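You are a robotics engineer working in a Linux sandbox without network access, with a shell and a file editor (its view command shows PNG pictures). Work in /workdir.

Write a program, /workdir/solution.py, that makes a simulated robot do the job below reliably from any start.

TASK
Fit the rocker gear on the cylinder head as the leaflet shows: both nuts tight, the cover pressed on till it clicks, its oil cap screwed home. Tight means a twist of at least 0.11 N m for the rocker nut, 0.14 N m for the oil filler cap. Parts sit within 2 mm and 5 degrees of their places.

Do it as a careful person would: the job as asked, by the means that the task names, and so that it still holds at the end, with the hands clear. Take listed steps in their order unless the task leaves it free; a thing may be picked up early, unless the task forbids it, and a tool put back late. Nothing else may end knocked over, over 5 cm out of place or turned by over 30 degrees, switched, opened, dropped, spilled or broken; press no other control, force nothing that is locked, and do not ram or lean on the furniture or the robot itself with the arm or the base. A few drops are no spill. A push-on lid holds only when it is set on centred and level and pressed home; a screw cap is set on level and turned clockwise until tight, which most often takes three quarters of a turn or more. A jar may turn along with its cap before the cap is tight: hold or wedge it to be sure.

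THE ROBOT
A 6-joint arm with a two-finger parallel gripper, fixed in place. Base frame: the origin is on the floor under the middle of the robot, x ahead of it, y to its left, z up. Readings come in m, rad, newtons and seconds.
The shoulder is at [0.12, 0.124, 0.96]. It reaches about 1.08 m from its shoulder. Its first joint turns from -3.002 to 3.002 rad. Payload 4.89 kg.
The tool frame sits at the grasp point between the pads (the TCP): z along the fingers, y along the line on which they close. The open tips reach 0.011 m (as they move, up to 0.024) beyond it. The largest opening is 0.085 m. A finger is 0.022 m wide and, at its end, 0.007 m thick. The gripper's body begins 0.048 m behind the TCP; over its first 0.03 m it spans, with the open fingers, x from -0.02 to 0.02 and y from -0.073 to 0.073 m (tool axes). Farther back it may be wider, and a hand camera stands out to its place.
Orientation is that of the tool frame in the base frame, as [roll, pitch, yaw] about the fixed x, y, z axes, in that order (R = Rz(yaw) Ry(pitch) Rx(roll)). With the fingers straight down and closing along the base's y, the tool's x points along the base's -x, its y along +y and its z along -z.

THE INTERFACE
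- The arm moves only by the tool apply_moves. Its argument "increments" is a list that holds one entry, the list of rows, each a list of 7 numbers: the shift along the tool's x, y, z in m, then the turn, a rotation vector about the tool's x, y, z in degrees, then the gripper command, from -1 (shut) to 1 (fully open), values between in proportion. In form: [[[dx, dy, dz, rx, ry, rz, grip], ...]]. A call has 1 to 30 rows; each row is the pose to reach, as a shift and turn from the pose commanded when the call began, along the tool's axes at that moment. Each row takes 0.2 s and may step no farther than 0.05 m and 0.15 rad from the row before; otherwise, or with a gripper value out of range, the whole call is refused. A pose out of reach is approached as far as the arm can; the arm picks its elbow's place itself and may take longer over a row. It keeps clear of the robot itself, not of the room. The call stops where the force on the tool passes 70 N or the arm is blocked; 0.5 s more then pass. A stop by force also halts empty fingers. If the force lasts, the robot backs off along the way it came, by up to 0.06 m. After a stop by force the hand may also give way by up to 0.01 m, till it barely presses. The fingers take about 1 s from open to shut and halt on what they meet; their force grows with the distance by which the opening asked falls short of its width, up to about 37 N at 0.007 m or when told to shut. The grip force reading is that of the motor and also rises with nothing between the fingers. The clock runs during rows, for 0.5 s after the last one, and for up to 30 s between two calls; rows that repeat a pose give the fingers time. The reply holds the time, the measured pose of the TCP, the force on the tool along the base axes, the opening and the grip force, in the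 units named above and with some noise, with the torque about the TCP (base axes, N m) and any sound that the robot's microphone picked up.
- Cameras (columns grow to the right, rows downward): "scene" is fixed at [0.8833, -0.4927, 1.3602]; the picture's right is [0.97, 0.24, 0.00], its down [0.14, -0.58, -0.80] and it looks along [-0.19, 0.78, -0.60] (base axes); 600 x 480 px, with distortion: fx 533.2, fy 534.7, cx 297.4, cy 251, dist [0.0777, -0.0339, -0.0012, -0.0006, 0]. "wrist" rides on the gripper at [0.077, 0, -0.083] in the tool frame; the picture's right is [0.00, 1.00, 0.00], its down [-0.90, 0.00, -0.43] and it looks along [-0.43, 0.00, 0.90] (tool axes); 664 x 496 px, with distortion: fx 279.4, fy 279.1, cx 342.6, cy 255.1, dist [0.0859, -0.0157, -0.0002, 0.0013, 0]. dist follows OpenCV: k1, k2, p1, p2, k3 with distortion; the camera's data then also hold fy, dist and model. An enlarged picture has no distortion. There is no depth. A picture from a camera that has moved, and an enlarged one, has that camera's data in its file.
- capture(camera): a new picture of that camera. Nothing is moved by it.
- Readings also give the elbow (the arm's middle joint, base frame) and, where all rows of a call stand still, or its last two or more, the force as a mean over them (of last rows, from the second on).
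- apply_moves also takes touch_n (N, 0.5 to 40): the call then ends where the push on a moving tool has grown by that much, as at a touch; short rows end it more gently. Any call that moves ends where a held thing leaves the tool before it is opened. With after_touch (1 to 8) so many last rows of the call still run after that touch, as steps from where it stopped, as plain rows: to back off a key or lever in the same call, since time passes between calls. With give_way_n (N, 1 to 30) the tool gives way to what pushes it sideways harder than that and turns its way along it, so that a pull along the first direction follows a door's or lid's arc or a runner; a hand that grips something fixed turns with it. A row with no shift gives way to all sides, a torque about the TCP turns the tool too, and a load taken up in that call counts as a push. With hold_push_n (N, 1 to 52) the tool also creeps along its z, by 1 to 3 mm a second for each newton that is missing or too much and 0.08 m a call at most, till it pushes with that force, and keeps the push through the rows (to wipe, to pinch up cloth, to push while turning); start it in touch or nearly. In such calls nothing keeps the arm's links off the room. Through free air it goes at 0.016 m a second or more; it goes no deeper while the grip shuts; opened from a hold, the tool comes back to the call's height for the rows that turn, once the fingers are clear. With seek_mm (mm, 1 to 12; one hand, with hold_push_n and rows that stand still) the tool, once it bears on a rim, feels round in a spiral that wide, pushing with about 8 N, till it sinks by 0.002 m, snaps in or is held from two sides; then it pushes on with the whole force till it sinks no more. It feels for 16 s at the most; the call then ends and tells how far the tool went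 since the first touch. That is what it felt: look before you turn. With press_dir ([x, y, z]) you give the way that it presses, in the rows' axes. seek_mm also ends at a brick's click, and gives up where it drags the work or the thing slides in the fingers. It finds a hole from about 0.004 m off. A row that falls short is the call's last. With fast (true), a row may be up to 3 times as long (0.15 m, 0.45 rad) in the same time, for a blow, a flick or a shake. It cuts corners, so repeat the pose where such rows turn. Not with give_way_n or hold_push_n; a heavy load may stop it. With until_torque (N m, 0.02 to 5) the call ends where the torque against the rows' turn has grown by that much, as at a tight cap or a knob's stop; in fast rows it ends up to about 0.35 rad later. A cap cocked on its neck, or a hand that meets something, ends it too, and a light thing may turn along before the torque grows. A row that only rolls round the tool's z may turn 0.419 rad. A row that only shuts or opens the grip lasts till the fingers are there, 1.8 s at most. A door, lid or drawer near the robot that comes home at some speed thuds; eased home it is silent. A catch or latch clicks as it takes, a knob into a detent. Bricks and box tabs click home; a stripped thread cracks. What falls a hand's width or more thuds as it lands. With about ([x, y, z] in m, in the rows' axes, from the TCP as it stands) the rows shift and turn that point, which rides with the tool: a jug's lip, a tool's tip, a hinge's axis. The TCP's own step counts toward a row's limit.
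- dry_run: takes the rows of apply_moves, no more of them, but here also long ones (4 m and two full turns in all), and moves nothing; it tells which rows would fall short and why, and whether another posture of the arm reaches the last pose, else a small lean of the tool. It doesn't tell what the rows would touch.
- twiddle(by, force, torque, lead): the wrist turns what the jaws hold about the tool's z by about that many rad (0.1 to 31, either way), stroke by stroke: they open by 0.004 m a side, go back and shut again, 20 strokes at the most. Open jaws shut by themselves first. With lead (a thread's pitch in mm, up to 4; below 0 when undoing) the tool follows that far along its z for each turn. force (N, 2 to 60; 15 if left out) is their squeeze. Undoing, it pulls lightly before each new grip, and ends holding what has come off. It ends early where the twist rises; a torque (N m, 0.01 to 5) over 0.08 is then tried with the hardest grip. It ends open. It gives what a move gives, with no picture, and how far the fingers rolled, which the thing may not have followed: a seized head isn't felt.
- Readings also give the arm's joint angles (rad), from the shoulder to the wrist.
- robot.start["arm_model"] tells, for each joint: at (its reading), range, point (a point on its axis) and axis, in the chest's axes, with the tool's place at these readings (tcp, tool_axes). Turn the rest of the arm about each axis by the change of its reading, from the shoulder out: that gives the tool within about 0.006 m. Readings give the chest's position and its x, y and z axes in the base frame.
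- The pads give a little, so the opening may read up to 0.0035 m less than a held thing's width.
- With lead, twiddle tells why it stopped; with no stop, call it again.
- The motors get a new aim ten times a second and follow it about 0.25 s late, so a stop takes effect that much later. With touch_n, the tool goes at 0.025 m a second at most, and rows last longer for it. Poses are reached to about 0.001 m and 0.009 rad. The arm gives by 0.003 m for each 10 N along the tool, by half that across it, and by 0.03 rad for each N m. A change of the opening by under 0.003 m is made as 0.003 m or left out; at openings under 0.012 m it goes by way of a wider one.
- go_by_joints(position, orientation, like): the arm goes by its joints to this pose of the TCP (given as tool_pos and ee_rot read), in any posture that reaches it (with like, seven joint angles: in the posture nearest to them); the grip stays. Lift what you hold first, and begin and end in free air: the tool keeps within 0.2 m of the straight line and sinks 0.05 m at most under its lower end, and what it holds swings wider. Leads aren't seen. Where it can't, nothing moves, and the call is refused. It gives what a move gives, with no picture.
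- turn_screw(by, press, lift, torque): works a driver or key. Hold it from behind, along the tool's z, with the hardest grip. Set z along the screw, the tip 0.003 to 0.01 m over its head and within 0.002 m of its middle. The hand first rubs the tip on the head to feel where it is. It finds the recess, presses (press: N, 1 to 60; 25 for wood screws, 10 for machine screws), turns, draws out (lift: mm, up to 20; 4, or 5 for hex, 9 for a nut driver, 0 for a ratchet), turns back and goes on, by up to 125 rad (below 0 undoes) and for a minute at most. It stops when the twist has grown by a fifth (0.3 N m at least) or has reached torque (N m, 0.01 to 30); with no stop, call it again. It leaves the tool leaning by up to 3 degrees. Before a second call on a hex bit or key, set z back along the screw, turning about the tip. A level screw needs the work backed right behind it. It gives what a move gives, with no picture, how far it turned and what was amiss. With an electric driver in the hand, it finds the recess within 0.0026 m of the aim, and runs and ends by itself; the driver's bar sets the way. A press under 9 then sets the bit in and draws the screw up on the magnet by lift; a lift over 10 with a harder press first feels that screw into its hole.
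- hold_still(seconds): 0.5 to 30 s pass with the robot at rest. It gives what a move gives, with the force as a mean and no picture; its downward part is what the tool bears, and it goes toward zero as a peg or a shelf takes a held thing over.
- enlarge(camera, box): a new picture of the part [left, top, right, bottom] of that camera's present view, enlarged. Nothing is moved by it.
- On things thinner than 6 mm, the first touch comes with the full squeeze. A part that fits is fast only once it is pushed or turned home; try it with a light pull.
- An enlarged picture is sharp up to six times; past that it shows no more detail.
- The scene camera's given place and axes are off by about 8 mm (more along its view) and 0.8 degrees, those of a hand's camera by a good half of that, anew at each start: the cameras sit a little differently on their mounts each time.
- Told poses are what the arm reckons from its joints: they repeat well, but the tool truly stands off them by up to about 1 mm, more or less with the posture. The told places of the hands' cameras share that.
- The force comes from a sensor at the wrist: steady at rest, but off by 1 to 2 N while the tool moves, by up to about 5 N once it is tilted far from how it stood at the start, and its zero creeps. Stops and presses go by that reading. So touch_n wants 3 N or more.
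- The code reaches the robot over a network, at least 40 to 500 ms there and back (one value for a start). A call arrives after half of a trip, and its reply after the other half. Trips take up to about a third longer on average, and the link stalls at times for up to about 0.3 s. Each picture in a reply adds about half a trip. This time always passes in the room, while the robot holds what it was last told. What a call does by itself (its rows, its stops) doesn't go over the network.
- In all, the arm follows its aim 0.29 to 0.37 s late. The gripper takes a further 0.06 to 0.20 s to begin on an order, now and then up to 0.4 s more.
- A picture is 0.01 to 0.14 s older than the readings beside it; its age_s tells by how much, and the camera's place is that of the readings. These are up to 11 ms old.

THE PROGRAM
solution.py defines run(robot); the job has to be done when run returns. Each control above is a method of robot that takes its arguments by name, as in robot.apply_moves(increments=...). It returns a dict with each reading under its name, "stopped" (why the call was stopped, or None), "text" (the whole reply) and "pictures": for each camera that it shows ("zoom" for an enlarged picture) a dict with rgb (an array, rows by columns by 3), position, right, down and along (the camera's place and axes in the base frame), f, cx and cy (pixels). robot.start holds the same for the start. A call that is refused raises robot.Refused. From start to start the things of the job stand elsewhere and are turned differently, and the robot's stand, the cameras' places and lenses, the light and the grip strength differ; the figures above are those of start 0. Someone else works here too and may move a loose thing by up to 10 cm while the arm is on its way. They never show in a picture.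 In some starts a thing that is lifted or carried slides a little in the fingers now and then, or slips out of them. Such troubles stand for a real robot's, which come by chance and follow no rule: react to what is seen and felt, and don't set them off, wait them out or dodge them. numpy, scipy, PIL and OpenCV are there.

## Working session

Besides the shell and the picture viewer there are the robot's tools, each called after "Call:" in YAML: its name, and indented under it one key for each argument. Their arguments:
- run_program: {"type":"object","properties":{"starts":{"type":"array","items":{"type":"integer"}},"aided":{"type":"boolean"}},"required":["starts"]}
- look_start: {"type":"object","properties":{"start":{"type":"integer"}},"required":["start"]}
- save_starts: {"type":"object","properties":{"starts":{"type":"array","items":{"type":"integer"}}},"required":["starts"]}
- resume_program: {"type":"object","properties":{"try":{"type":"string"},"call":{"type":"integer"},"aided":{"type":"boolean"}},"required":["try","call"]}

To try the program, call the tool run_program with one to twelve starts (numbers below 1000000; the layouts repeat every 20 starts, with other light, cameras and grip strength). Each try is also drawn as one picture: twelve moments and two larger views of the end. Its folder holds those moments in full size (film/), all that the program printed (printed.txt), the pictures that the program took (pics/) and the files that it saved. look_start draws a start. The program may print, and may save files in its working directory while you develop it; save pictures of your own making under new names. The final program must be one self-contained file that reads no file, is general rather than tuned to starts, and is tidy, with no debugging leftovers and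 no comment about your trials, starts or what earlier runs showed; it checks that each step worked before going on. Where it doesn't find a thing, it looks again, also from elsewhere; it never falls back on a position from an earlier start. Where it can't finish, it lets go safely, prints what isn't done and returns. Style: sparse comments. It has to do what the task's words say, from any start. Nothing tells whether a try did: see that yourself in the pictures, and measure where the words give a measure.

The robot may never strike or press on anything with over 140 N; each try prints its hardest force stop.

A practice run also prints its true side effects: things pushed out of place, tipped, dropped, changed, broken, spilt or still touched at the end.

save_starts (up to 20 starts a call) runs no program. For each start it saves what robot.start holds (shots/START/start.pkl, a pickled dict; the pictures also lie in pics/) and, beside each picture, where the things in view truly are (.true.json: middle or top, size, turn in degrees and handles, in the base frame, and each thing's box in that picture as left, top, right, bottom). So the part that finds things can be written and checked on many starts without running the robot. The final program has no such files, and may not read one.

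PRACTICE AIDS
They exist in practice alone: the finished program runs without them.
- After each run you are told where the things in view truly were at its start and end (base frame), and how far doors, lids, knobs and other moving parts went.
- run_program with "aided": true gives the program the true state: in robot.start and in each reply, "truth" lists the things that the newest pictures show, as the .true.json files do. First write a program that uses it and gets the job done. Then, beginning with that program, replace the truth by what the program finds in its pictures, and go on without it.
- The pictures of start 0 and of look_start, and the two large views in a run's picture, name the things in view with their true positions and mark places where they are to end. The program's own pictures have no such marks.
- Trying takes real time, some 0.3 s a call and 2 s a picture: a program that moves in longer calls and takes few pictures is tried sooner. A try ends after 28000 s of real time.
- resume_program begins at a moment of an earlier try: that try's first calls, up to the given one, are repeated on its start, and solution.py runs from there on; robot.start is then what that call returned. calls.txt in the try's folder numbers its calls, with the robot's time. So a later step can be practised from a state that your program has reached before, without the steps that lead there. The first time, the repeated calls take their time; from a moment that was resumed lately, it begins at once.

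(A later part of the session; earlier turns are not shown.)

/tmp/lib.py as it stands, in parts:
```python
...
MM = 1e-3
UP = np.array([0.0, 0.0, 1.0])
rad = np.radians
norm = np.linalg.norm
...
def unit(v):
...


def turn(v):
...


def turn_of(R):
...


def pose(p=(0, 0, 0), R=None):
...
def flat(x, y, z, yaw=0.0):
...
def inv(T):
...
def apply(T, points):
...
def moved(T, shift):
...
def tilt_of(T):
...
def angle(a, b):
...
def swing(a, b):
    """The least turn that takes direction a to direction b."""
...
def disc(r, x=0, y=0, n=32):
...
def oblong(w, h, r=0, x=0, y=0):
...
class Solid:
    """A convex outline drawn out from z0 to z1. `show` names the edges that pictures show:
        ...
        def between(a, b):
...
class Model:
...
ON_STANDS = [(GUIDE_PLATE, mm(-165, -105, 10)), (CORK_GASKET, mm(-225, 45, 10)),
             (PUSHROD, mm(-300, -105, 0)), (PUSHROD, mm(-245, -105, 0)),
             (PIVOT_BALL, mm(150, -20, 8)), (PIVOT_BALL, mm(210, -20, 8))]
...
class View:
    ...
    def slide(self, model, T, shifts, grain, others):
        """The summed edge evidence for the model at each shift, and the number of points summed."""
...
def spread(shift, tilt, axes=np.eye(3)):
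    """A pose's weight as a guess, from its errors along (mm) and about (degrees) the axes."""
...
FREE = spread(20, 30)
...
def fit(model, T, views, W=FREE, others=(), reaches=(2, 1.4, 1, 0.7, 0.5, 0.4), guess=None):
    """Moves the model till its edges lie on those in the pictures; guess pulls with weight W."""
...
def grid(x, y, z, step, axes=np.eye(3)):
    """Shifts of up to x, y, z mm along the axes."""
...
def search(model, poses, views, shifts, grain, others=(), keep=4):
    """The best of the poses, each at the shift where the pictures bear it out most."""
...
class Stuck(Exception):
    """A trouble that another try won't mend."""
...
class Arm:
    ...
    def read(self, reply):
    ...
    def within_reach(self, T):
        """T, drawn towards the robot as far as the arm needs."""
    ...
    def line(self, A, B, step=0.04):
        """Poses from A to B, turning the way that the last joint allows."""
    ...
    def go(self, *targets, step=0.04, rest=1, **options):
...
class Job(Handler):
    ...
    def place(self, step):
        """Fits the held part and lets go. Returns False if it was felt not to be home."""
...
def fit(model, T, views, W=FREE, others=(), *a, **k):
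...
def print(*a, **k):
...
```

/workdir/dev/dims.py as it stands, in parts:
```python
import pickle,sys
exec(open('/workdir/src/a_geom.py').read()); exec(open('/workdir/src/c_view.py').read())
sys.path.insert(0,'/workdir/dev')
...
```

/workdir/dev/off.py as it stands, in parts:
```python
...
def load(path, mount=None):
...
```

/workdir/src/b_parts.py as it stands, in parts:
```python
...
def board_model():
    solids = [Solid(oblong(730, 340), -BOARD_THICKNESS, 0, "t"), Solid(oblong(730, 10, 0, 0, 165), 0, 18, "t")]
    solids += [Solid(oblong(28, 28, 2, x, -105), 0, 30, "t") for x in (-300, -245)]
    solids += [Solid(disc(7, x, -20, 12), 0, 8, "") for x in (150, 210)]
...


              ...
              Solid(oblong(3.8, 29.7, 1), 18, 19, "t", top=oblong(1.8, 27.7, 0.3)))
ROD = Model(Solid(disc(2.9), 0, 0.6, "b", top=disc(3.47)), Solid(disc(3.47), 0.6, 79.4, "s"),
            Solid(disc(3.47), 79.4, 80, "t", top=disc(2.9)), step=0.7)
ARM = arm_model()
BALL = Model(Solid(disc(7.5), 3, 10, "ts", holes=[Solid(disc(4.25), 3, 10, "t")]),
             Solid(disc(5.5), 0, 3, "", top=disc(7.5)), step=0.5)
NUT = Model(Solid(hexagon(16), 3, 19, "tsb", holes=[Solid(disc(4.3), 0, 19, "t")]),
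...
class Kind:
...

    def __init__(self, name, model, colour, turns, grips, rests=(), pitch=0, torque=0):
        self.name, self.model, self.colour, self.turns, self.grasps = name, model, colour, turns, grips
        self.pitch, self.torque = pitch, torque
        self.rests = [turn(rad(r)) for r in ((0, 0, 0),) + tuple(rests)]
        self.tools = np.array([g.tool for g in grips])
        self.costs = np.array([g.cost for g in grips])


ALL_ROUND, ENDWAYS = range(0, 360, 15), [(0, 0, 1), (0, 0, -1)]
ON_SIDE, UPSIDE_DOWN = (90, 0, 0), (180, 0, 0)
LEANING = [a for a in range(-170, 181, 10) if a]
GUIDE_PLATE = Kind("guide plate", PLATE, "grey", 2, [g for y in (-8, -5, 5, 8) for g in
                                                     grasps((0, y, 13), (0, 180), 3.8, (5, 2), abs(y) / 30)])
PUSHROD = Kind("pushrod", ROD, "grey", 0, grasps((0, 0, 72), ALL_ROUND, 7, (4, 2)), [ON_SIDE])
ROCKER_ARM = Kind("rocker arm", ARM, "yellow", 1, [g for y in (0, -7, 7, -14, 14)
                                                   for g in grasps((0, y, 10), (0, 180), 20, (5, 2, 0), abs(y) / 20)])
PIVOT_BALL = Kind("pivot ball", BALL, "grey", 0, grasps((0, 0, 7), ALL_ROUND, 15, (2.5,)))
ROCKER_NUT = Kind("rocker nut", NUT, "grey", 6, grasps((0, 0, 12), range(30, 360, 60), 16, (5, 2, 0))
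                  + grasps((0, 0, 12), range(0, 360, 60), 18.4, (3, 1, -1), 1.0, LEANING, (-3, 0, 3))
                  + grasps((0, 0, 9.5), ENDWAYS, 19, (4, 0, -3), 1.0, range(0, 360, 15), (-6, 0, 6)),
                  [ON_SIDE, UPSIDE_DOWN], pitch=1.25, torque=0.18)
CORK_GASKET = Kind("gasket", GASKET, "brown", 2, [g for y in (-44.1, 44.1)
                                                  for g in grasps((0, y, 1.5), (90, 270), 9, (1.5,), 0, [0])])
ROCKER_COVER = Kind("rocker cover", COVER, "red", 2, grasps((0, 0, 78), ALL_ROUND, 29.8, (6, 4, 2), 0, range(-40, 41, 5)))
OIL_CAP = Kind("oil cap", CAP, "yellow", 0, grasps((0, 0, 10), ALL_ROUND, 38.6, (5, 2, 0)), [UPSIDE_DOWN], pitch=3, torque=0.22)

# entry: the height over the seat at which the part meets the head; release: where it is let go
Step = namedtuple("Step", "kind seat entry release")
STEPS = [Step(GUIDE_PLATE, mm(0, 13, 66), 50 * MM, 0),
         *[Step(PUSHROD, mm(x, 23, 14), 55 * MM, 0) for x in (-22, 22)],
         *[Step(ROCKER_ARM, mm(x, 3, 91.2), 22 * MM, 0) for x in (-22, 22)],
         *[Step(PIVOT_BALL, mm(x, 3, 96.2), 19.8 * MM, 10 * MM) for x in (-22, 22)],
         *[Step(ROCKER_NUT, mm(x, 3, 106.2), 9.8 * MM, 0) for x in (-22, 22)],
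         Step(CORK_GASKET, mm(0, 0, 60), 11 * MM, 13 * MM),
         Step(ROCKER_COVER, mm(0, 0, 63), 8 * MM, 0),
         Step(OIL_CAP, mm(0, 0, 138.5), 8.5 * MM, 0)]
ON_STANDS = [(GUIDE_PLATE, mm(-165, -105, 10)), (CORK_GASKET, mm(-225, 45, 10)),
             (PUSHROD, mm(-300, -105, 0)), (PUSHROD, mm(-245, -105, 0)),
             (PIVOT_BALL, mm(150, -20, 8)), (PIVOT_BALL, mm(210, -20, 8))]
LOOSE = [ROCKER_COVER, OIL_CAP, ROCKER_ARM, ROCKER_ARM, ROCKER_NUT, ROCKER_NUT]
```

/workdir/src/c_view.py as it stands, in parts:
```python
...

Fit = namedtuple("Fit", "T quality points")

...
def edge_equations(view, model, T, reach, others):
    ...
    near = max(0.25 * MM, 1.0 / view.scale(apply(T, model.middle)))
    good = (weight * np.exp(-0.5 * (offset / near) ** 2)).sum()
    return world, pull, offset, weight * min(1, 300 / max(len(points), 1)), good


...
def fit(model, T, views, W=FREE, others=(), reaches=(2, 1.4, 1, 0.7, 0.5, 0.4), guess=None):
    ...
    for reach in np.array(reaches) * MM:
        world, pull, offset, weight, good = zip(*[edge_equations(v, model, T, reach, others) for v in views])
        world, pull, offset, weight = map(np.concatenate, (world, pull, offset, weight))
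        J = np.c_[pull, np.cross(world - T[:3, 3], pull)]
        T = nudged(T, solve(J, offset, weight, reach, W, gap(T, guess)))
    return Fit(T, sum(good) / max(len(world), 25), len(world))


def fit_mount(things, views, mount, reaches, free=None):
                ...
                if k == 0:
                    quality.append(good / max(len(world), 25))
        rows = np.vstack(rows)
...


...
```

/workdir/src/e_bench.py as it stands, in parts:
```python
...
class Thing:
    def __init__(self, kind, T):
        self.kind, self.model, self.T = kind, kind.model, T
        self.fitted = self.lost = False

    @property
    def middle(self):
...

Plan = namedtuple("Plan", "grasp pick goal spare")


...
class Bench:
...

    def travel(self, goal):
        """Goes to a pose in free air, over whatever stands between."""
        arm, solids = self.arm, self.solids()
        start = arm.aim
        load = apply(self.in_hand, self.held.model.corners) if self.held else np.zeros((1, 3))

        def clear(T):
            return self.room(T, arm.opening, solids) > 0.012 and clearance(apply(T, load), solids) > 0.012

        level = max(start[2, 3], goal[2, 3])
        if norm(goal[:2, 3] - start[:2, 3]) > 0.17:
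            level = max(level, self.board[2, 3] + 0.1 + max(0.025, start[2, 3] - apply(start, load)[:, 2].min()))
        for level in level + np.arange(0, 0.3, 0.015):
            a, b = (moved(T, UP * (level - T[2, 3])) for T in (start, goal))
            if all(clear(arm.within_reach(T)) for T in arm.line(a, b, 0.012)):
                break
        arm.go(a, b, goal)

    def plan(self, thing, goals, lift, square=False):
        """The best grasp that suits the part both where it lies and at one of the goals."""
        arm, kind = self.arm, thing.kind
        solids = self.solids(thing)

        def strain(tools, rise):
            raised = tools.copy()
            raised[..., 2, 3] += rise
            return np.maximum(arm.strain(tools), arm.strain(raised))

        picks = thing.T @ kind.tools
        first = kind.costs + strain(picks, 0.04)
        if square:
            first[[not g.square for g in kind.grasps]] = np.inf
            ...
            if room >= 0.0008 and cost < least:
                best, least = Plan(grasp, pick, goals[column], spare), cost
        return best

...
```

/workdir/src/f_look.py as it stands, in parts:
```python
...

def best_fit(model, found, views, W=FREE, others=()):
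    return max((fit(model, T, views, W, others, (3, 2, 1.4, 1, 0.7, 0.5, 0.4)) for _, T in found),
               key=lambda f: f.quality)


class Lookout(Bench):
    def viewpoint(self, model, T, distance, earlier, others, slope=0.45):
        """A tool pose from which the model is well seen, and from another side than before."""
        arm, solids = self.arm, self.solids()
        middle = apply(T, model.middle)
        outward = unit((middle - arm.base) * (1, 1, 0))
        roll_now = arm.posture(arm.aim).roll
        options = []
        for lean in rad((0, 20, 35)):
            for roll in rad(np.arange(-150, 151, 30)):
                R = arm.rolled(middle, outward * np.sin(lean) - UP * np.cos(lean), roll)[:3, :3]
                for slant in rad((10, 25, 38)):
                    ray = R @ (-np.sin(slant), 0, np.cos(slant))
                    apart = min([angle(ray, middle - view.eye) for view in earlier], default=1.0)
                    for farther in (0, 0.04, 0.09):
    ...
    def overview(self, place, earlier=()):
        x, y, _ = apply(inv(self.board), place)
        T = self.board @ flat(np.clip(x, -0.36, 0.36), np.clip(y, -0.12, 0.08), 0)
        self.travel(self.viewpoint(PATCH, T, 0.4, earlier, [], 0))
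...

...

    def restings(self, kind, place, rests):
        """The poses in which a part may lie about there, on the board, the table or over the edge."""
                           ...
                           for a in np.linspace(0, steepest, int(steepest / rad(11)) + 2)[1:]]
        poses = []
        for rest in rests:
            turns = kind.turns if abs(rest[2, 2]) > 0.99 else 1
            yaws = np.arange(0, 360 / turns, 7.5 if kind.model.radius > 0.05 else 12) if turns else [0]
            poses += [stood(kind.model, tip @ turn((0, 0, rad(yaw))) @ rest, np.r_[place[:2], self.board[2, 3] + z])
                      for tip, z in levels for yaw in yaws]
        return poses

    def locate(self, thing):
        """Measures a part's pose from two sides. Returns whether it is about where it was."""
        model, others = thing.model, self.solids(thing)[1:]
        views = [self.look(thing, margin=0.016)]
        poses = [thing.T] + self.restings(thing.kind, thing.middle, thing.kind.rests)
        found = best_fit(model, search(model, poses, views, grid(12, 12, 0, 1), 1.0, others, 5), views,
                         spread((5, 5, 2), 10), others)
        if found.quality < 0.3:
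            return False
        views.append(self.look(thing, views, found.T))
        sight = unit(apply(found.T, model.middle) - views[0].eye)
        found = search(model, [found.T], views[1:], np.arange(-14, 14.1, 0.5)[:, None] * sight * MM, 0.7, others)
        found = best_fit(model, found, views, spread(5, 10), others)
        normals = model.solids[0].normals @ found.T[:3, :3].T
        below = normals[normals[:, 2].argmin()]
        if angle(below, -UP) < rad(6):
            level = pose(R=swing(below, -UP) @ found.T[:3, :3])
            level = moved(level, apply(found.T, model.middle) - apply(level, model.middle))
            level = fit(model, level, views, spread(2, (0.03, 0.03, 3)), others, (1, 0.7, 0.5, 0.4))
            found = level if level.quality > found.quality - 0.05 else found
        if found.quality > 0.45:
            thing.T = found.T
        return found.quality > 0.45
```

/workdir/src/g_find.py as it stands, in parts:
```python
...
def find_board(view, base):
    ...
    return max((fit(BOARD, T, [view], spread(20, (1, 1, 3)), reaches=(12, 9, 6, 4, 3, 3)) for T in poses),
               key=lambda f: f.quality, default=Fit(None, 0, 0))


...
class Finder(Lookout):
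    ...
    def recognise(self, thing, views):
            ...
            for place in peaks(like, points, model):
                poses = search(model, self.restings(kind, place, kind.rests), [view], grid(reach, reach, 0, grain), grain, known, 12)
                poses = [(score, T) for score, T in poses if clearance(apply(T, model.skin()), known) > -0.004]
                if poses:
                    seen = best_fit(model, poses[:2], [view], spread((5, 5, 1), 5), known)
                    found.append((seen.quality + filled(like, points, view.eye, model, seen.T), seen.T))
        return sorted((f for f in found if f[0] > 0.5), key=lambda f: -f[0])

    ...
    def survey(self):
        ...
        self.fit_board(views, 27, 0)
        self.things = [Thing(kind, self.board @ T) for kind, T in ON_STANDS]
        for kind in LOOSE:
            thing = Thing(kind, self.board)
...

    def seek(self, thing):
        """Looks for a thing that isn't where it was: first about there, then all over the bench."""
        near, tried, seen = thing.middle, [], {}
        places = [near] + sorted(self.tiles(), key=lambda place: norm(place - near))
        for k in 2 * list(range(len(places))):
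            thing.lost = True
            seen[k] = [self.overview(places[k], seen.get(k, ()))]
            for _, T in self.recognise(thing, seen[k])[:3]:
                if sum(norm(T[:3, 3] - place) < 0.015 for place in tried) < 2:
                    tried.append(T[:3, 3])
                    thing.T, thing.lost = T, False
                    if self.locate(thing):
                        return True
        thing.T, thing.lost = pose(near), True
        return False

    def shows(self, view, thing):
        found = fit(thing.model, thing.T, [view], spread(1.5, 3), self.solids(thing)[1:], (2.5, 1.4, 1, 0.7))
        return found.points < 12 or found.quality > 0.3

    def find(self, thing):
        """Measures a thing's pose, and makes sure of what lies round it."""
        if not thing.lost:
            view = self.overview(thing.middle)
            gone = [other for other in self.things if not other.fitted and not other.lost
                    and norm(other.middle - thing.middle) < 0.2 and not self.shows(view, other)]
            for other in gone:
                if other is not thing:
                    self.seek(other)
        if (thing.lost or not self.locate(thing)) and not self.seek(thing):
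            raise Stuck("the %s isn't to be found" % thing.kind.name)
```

View /tmp/a.jpg

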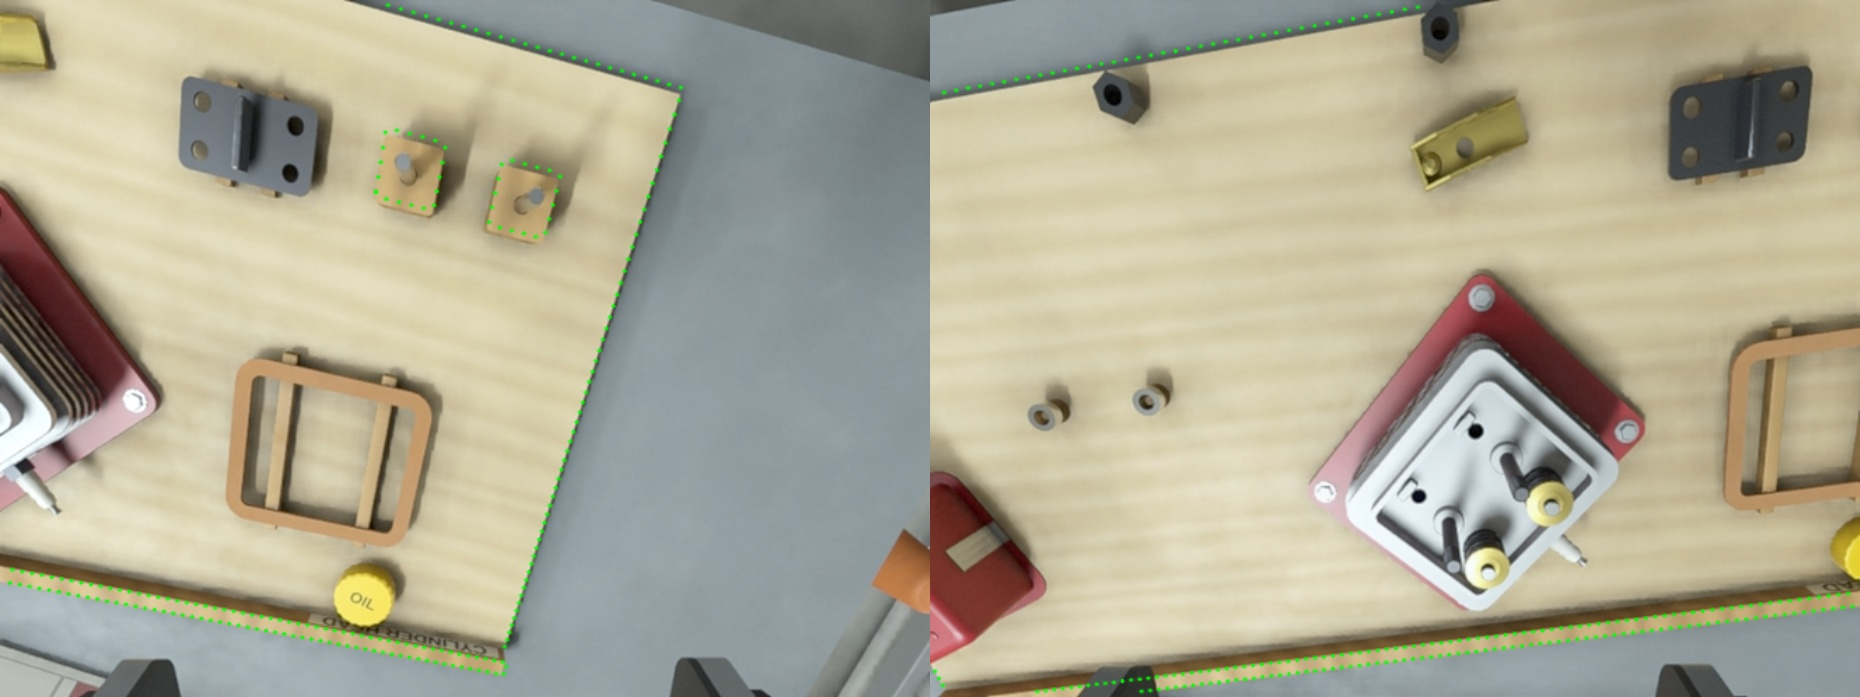

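```bash
cd /workdir && awk '/===== 7/{f=1} f' runs/012_start42/log.txt | grep -E "locate rocker nut True" | tail -5 | cut -c1-230; grep "locate pushrod True" runs/012_start40/log.txt | cut -c1-200 | head -5; cd runs/012_start42; python3 ../../dev/mont.py /tmp/a.jpg 3 0.8 ov010_seat.jpg ov011_seat.jpg ov012_seat.jpg ov022_seat.jpg ov023_seat.jpg ov028_seat.jpg
```

```text
[317 769s] locate rocker nut True q 0.88 [0.87 0.88 0.87 0.63 0.63 0.88 0.88] pts 613 on board (280.13 -120.50 0.17 | 0.0 0.0 134.9) yaw 89.8 tilt 0.0 true-est [ 0.1 -0.4 -0.2] yaw 90.0 tilt 0 cpu 0.9
[349 965s] locate rocker nut True q 0.69 [0.76 0.00 0.00 0.00 0.00 0.69 0.69] pts 573 on board (29.60 -72.62 107.10 | 0.0 0.0 16.0) yaw -29.1 tilt 0.0 true-est [ 0.2 -0.6 -0. ] yaw -28.0 tilt 0 cpu 1.0
[412 1142s] locate rocker nut True q 0.46 [0.27 0.41 0.39 0.35 0.54 0.46] pts 151 on board (155.96 88.26 -5.05 | 58.8 68.3 67.1) yaw 38.4 tilt 83.6 true-est [  68.3 -130.1   13.6] yaw 70.0 tilt 0 cpu 1.8
[419 1194s] locate rocker nut True q 0.48 [0.59 0.25 0.38 0.61 0.51 0.49 0.48] pts 150 on board (154.97 74.75 -4.86 | 69.4 69.1 69.1) yaw 44.7 tilt 90.0 true-est [  78.7 -121.1   14.4] yaw 70.0 tilt 0 cpu 7.0
[450 1313s] locate rocker nut True q 0.79 [0.43 0.97 0.49 0.96 0.42 0.79] pts 42 on board (5.05 -153.39 -5.00 | 86.9 -50.1 -61.2) yaw -126.3 tilt 93.7 true-est [ 83.3  36.  122.2] yaw -28.0 tilt 0 cpu 4.3
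[33 90s] locate pushrod True q 0.89 [0.20 0.18 0.11 0.27 0.80 0.89] pts 219 on board (-366.04 -75.82 -11.52 | -22.3 115.2 115.2) yaw 112.9 tilt 90.0 true-est [  0.2 -94.   51.7] yaw -45.0 tilt 0 cpu 1
[63 151s] locate pushrod True q 0.95 [0.98 0.97 0.32 0.25 0.11 0.95 0.95] pts 336 on board (-244.61 -101.96 0.17 | -0.0 0.0 7.3) yaw -37.8 tilt 0.0 true-est [0.3 0.6 0. ] yaw -45.0 tilt 0 cpu 1.6
[111 254s] locate pushrod True q 0.46 [0.21 0.11 0.39 0.29 0.27 0.46] pts 521 on board (-327.56 -202.17 -21.12 | 68.6 -69.8 -68.8) yaw -134.3 tilt 90.0 true-est [119.   22.4  61.3] yaw -45.0 tilt 0 cp
[142 332s] locate pushrod True q 0.62 [0.32 0.28 0.32 0.30 0.34 0.62] pts 191 on board (-366.75 88.71 -9.99 | 3.6 133.8 117.3) yaw 131.9 tilt 97.5 true-est [-116.9 -209.    55.4] yaw -45.0 tilt 0 cpu 
[149 352s] locate pushrod True q 0.70 [0.47 0.18 0.69 0.56 0.40 0.70] pts 167 on board (-367.68 76.81 -0.29 | 2.7 150.9 94.2) yaw 131.1 tilt 116.0 true-est [-105.  -198.8   58. ] yaw -45.0 tilt 0 cpu 
```

View /tmp/a.jpg

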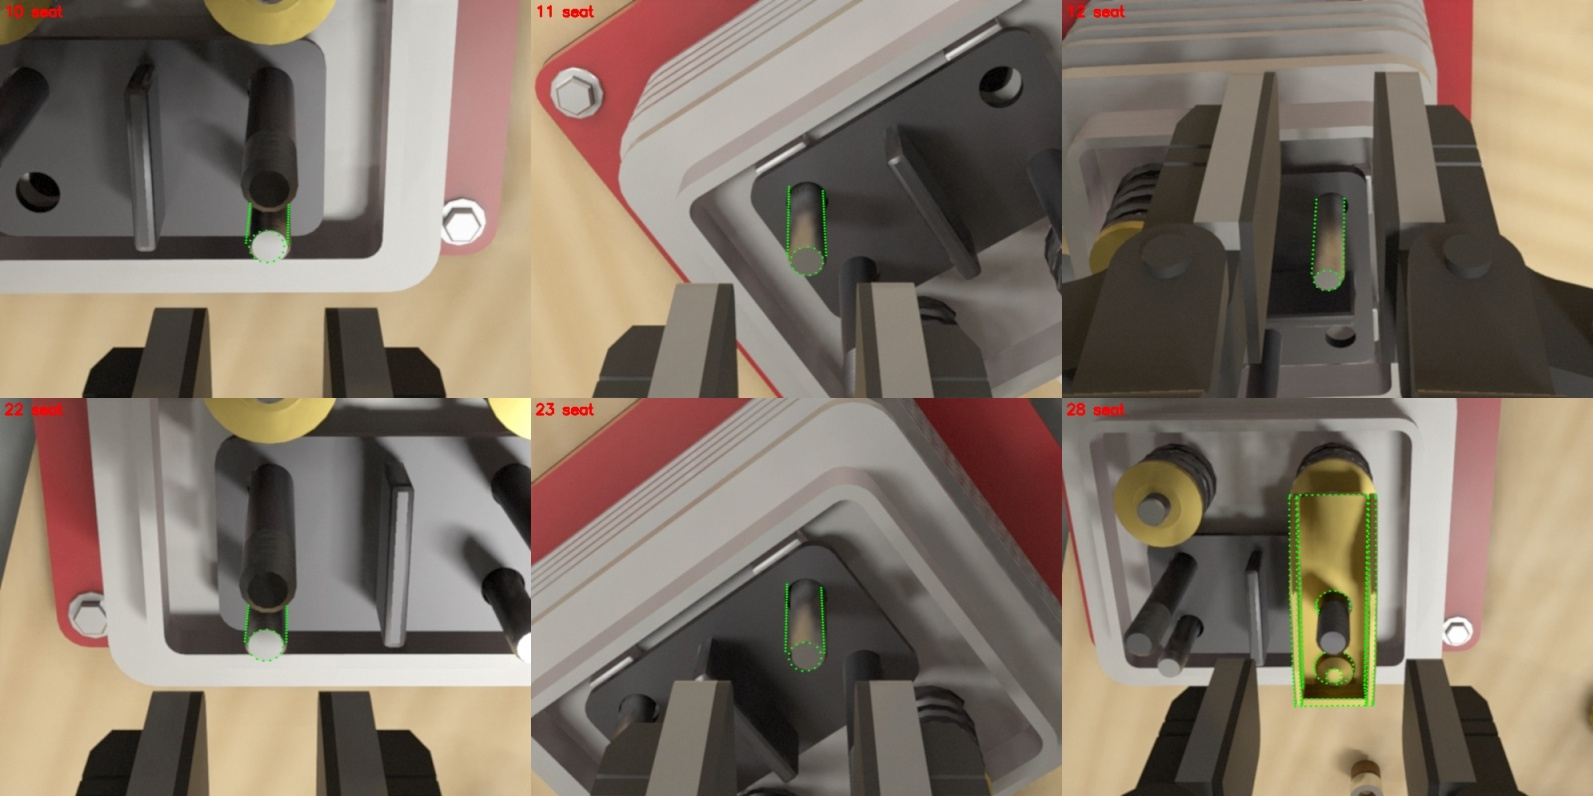

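```bash
cd /workdir && cp -r src /tmp/src_012 && python3 - <<'EOF'
import re
def sub(path, old, new, count=1):
    s=open(path).read()
    assert s.count(old)>=1, (path, old)
    assert count!=1 or s.count(old)==1, (path, old, s.count(old))
    open(path,'w').write(s.replace(old,new))

# ---- view
p='src/c_view.py'
sub(p,'''Fit = namedtuple("Fit", "T quality points")''','''# quality: the share of the edge points that lie on edges; weakest: that share for the direction in which it is least
Fit = namedtuple("Fit", "T quality weakest points")''')
sub(p,'''    good = (weight * np.exp(-0.5 * (offset / near) ** 2)).sum()
''','''    good = weight * np.exp(-0.5 * (offset / near) ** 2)
''')
sub(p,'''        world, pull, offset, weight, good = zip(*[edge_equations(v, model, T, reach, others) for v in views])
        world, pull, offset, weight = map(np.concatenate, (world, pull, offset, weight))
''','''        world, pull, offset, weight, good = map(np.concatenate, zip(*[edge_equations(v, model, T, reach, others) for v in views]))
''')
sub(p,'''    return Fit(T, sum(good) / max(len(world), 25), len(world))
''','''    quality = good.sum() / max(len(good), 25)
    shares = np.linalg.solve(pull.T @ pull + 3 * np.eye(3), pull.T @ (pull * good[:, None]) + 3 * quality * np.eye(3))
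    return Fit(T, quality, np.linalg.eigvals(shares).real.min(), len(good))
''')
sub(p,'quality.append(good / max(len(world), 25))','quality.append(good.sum() / max(len(good), 25))')
sub('src/g_find.py','Fit(None, 0, 0))','Fit(None, 0, 0, 0))')

# ---- parts
p='src/b_parts.py'
sub(p,'''    solids += [Solid(oblong(28, 28, 2, x, -105), 0, 30, "t") for x in (-300, -245)]''',
'''    solids += [Solid(oblong(28, 28, 2, x, -105), 0, 30, "t", holes=[Solid(disc(4.5, x, -105), 0, 30, "")]) for x in (-300, -245)]''')
sub(p,'''ROD = Model(Solid(disc(2.9), 0, 0.6, "b", top=disc(3.47)), Solid(disc(3.47), 0.6, 79.4, "s"),''',
'''ROD = Model(Solid(disc(3.47), 0.6, 79.4, "s"), Solid(disc(2.9), 0, 0.6, "b", top=disc(3.47)),''')
sub(p,'''BALL = Model(Solid(disc(7.5), 3, 10, "ts", holes=[Solid(disc(4.25), 3, 10, "t")]),
             Solid(disc(5.5), 0, 3, "", top=disc(7.5)), step=0.5)''',
'''BALL = Model(Solid(disc(7.5), 3, 10, "ts", holes=[Solid(disc(4.25), 0, 10, "t")]),
             Solid(disc(5.5), 0, 3, "", top=disc(7.5), holes=[Solid(disc(4.25), 0, 10, "b")]), step=0.5)''')
s=open(p).read()
a=s.index('ALL_ROUND, ENDWAYS'); b=s.index('# entry: the height')
s=s[:a]+'''ALL_ROUND, ENDWAYS = range(0, 360, 15), [(0, 0, 1), (0, 0, -1)]
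ON_SIDE, UPSIDE_DOWN = (90, 0, 0), (180, 0, 0)
LEANING = [a for a in range(-170, 181, 10) if a]
GUIDE_PLATE = Kind(
    "guide plate", PLATE, "grey", 2, [(0, 152, 0)],
    *[grasps((0, y, 13), (0, 180), 3.8, (5, 2), abs(y) / 30) for y in (-8, -5, 5, 8)],
    *[grasps((x, 0, 1.5), (90, 270), 38, (2, 0), 2, LEANING, (-8, 0, 8)) for x in (-15, 0, 15)])
PUSHROD = Kind(
    "pushrod", ROD, "grey", 0, [ON_SIDE],
    grasps((0, 0, 72), ALL_ROUND, 7, (4, 2), 0, range(-40, 41, 10)),
    grasps((0, 0, 72), (0, 180), 7, (2, 1.5, 1), 1, (-55, -45, -35, 35, 45, 55), (-9.5, 9.5)))
ROCKER_ARM = Kind(
    "rocker arm", ARM, "yellow", 1, [(0, 90, 0), (0, -90, 0), UPSIDE_DOWN],
    *[grasps((0, y, 10), (0, 180), 20, (5, 2, 0), abs(y) / 20) for y in (0, -7, 7, -14, 14)],
    grasps((0, -2, 5.5), (90, 270), 54, (2, 0, -2, -4), 2, LEANING, (-6, -3, 0, 3, 6)))
PIVOT_BALL = Kind(
    "pivot ball", BALL, "grey", 0, [ON_SIDE, UPSIDE_DOWN],
    grasps((0, 0, 7), ALL_ROUND, 15, (2.5,)),
    grasps((0, 0, 6.5), ALL_ROUND, 15, (1, -1), 1, LEANING, (-8, -5, 0, 5, 8)))
ROCKER_NUT = Kind(
    "rocker nut", NUT, "grey", 6, [ON_SIDE, UPSIDE_DOWN],
    grasps((0, 0, 12), range(30, 360, 60), 16, (5, 2, 0)),
    grasps((0, 0, 12), range(0, 360, 60), 18.4, (3, 1, -1), 1, LEANING, (-3, 0, 3)),
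    grasps((0, 0, 9.5), ENDWAYS, 19, (4, 0, -3), 1, range(0, 360, 15), (-6, 0, 6)), pitch=1.25, torque=0.18)
CORK_GASKET = Kind(
    "gasket", GASKET, "brown", 2, [],
    *[grasps((0, y, 1.5), (90, 270), 9, (1.5, 0.5), 0, range(-10, 11, 5)) for y in (-44.1, 44.1)])
ROCKER_COVER = Kind(
    "rocker cover", COVER, "red", 2, [(84, 0, 0), (0, 84, 0)],
    grasps((0, 0, 78), ALL_ROUND, 29.8, (6, 4, 2), 0, range(-50, 51, 5)))
OIL_CAP = Kind(
    "oil cap", CAP, "yellow", 0, [ON_SIDE, UPSIDE_DOWN],
    grasps((0, 0, 10), ALL_ROUND, 38.6, (5, 2, 0)),
    grasps((0, 0, 9), ALL_ROUND, 38.6, (2, -1), 1, LEANING, (-7, 7)), pitch=3, torque=0.22)

'''+s[b:]
s=s.replace('''    def __init__(self, name, model, colour, turns, grips, rests=(), pitch=0, torque=0):
        self.name, self.model, self.colour, self.turns, self.grasps = name, model, colour, turns, grips
        self.pitch, self.torque = pitch, torque
        self.rests = [turn(rad(r)) for r in ((0, 0, 0),) + tuple(rests)]
        self.tools = np.array([g.tool for g in grips])
        self.costs = np.array([g.cost for g in grips])
''','''    def __init__(self, name, model, colour, turns, rests, *grips, pitch=0, torque=0):
        self.name, self.model, self.colour, self.turns = name, model, colour, turns
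        self.pitch, self.torque = pitch, torque
        self.rests = [turn(rad(r)) for r in [(0, 0, 0)] + rests]
        self.grasps = sum(grips, [])
        self.tools = np.array([g.tool for g in self.grasps])
        self.costs = np.array([g.cost for g in self.grasps])
''')
open(p,'w').write(s)
EOF
ls runs/004_start0 | head; cat dev/show.py; python3 - <<'EOF'
import pickle
d=pickle.load(open('/workdir/runs/004_start0/log.pkl','rb'))
print(type(d), len(d))
x=d[0] if isinstance(d,list) else None
print(x.keys() if isinstance(x,dict) else [type(a) for a in x])
EOF
```

```text
calls.txt
film
film.png
log.pkl
pics
printed.txt
solution.py
import pickle,sys
sys.path.insert(0,'/workdir/dev')
from mont import mont
L={l['tag']:l for l in pickle.load(open(sys.argv[1],'rb'))}
mont([L[t]['pic']['rgb'][...,::-1] for t in sys.argv[5:]],sys.argv[2],int(sys.argv[3]),float(sys.argv[4]))
<class 'list'> 100
dict_keys(['tag', 'pic', 'p', 'R', 'q'])
```

```bash
cd /workdir && cat > /tmp/ed.py <<'EOF'
def sub(path, old, new):
    s=open(path).read()
    assert s.count(old)==1, (path, old, s.count(old))
    open(path,'w').write(s.replace(old,new))
def cut(path, start, end, new):
    s=open(path).read()
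    a=s.index(start); b=s.index(end,a+1) if end else len(s)
    open(path,'w').write(s[:a]+new+s[b:])
EOF
python3 - <<'EOF'
exec(open('/tmp/ed.py').read())
p='src/f_look.py'
sub(p,'''def best_fit(model, found, views, W=FREE, others=()):
    return max((fit(model, T, views, W, others, (3, 2, 1.4, 1, 0.7, 0.5, 0.4)) for _, T in found),
               key=lambda f: f.quality)
''','''def best_fit(model, found, views, W=FREE, others=()):
    return max((fit(model, T, views, W, others, (3, 2, 1.4, 1, 0.7, 0.5, 0.4)) for _, T in found),
               key=lambda f: f.quality)


def pivoted(T, point, by):
    return pose(point, turn(by)) @ pose(-point) @ T


def levelled(model, found, views, others):
    """The fit with the part flat on a face, if it is nearly so and the pictures allow it."""
    normals = model.solids[0].normals @ found.T[:3, :3].T
    below = normals[normals[:, 2].argmin()]
    if angle(below, -UP) > rad(7):
        return found
    level = pivoted(found.T, apply(found.T, model.middle), turn_of(swing(below, -UP)))
    level = fit(model, level, views, spread(2, (0.03, 0.03, 3)), others, (1, 0.7, 0.5, 0.4))
    return level if level.quality > found.quality - 0.05 else found
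''')
cut(p,'    def restings(self','        x, y, _ = apply(inv(self.board), place)\n        beyond','''    def restings(self, kind, place, rest):
        """The poses in which a part may lie about there, on the board, the table or over the edge."""
''')
cut(p,'        poses = []\n        for rest in rests:',None,'''        turns = kind.turns if abs(rest[2, 2]) > 0.99 else 1
        yaws = np.arange(0, 360 / turns, 7.5 if kind.model.radius > 0.035 else 12) if turns else [0]
        return [stood(kind.model, tip @ turn((0, 0, rad(yaw))) @ rest, np.r_[place[:2], self.board[2, 3] + z])
                for tip, z in levels for yaw in yaws]

    def credit(self, thing, found):
        """How far a fit is to be trusted: all its sides must show, and it can't lie inside other things."""
        expected = norm(apply(found.T, thing.model.middle) - thing.middle) < 0.004 and not thing.lost
        sunk = -clearance(apply(found.T, thing.model.skin()), self.solids(thing))
        return 0.6 * found.quality + 0.4 * found.weakest - (0 if expected else 100 * max(sunk - 0.002, 0))

    def second_sight(self, thing, first, views):
        """Settles how far off a part is, and how it leans, with the help of a second view."""
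        model, others = thing.model, self.solids(thing)[1:]
        middle = apply(first.T, model.middle)
        along = np.arange(-20, 20.1, 0.6)[:, None] * unit(middle - views[0].eye) * MM
        found = best_fit(model, search(model, [first.T], views[1:], along, 0.7, others), views, spread(5, 10), others)
        if found.quality < 0.6:
            poses = [pivoted(first.T, middle, by) for by in grid(24, 24, 0, 6, views[0].T[:3, :3]) * rad(1) / MM]
            leaning = best_fit(model, search(model, poses, views, along, 1.2, others, 3), views, spread(5, 10), others)
            found = leaning if leaning.quality > found.quality + 0.03 else found
        return levelled(model, found, views, others)

    def locate(self, thing):
        """Measures a part's pose from two sides. Returns whether it is about where it was taken to be."""
        model, others = thing.model, self.solids(thing)[1:]
        views = [self.look(thing, margin=0.016)]
        groups = [[thing.T]] + [self.restings(thing.kind, thing.middle, rest) for rest in thing.rests]
        found = [best_fit(model, search(model, poses, views, grid(12, 12, 0, 1), 1.0, others, 3), views,
                          spread((5, 5, 2), 10), others) for poses in groups]
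        found = sorted((f for f in found if f.quality > 0.3), key=lambda f: -f.quality)[:3]
        if not found:
            return False
        views.append(self.look(thing, views, found[0].T, 0.014))
        found = max((self.second_sight(thing, f, views) for f in found), key=lambda f: self.credit(thing, f))
        if self.credit(thing, found) < 0.42:
            return False
        thing.T, thing.lost = found.T, False
        if not thing.kind.turns and tilt_of(found.T) > 0.1:
            thing.T = found.T @ flat(0, 0, 0, np.arctan2(-found.T[2, 0], found.T[2, 1]))
        return True
''')

p='src/e_bench.py'
sub(p,'''        self.fitted = self.lost = False
''','''        self.fitted = self.lost = False
        self.rests = kind.rests if kind is ROCKER_NUT else kind.rests[:1]
''')
cut(p,'    def travel(self','    def plan(self','''    def travel(self, goal):
        """Takes the empty hand to a pose in free air, over whatever stands between."""
        arm, solids = self.arm, self.solids()
        start = arm.aim
        level = max(start[2, 3], goal[2, 3])
        if norm(goal[:2, 3] - start[:2, 3]) > 0.17:
            level = max(level, self.board[2, 3] + 0.125)
        for level in level + np.arange(0, 0.3, 0.015):
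            a, b = (moved(T, UP * (level - T[2, 3])) for T in (start, goal))
            if all(self.room(arm.within_reach(T), arm.opening, solids) > 0.012 for T in arm.line(a, b, 0.012)):
                break
        arm.go(a, b, goal)

    def carry(self, goal):
        """Takes the held part to a pose, unhurried and no higher than what stands between asks for."""
        arm, solids, skin = self.arm, self.solids(), self.held.model.skin(6)

        def height(T):
            T = moved(T, UP * (self.board[2, 3] + CARRY_HEIGHT - lowest(self.held.model, T @ self.in_hand)))
            while min(self.room(T, arm.opening, solids), clearance(apply(T @ self.in_hand, skin), solids)) < 0.014:
                T = moved(T, UP * 0.008)
            return T[2, 3]

        way = [arm.aim] + [arm.within_reach(T) for T in arm.line(arm.aim, goal, CARRY_STEP)]
        heights = np.pad([height(T) for T in way], 1, "edge")
        heights = np.max([heights[:-2], heights[1:-1], heights[2:]], 0)
        rising = np.maximum.accumulate(np.r_[arm.aim[2, 3], heights][1:])
        heights = np.minimum(rising, np.maximum.accumulate(heights[::-1])[::-1])
        arm.go(*[moved(T, UP * (z - T[2, 3])) for T, z in zip(way, heights)], goal, step=CARRY_STEP * 1.01)

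''')
sub(p,'''Plan = namedtuple("Plan", "grasp pick goal spare")
''','''Plan = namedtuple("Plan", "cost grasp pick goal spare")
CARRY_HEIGHT, CARRY_STEP = 0.035, 0.02
''')
sub(p,'best, least = Plan(grasp, pick, goals[column], spare), cost','best, least = Plan(cost, grasp, pick, goals[column], spare), cost')
sub(p,'rising = np.maximum.accumulate(np.r_[arm.aim[2, 3], heights][1:])\n        heights = np.minimum(rising, np.maximum.accumulate(heights[::-1])[::-1])',
 'heights = np.minimum(np.maximum.accumulate(heights), np.maximum.accumulate(heights[::-1])[::-1])')

p='src/g_find.py'
sub(p,'''                poses = search(model, self.restings(kind, place, kind.rests), [view], grid(reach, reach, 0, grain), grain, known, 12)
''','''                poses = [T for rest in thing.rests for T in self.restings(kind, place, rest)]
                poses = search(model, poses, [view], grid(reach, reach, 0, grain), grain, known, 12)
''')
sub(p,'''                    found.append((seen.quality + filled(like, points, view.eye, model, seen.T), seen.T))
        return sorted((f for f in found if f[0] > 0.5), key=lambda f: -f[0])''',
'''                    found.append((0.6 * seen.quality + 0.4 * seen.weakest + filled(like, points, view.eye, model, seen.T), seen.T))
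        return sorted((f for f in found if f[0] > 0.5), key=lambda f: -f[0])''')
sub(p,'''        self.things = [Thing(kind, self.board @ T) for kind, T in ON_STANDS]
''','''        shifts = grid(6, 6, 0, 0.5)
        evidence = sum(view.slide(kind.model, self.board @ T, shifts, MM, [])[0] for view in views for kind, T in ON_STANDS)
        self.board = moved(self.board, shifts[evidence.argmax()])
        self.things = [Thing(kind, self.board @ T) for kind, T in ON_STANDS]
''')
cut(p,'    def seek(self',None,'''    def seek(self, thing):
        """Looks for a thing that isn't where it was: first about there, then all over the bench."""
        last, near, tried, seen = thing.T, thing.middle, [], {}
        places = [near] + sorted(self.tiles(), key=lambda place: norm(place - near))
        thing.lost = True
        for k in 2 * list(range(len(places))):
            if k in seen:
                thing.rests = thing.kind.rests
            seen[k] = [self.overview(places[k], seen.get(k, ()))]
            for score, thing.T in self.recognise(thing, seen[k])[:3]:
                if sum(norm(thing.middle - place) < 0.015 for place in tried) < 1 + (score > 1):
                    tried.append(thing.middle)
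                    if self.locate(thing):
                        return True
        thing.T = last
        return False

    def shows(self, view, thing, reach):
        """Whether the view leaves it possible that the thing is within reach (mm) of its place."""
        others = self.solids(thing)[1:]
        (_, T), = search(thing.model, [thing.T], [view], grid(reach, reach, 0, 0.7), 1.0, others)
        found = fit(thing.model, T, [view], spread(1.5, 3), others, (1.4, 1, 0.7))
        return found.points < 20 or found.quality > 0.35

    def find(self, thing):
        """Measures a thing's pose, and makes sure of what lies round it."""
        if not thing.lost:
            view = self.overview(thing.middle)
            for other in self.things:
                if not (other is thing or other.fitted or other.lost) and norm(other.middle - thing.middle) < 0.2:
                    self.shows(view, other, 3) or self.locate(other) or self.seek(other)
        if (thing.lost or not self.locate(thing)) and not self.seek(thing):
            raise Stuck("the %s isn't to be found" % thing.kind.name)
''')
EOF
```

```text
(no output)
```

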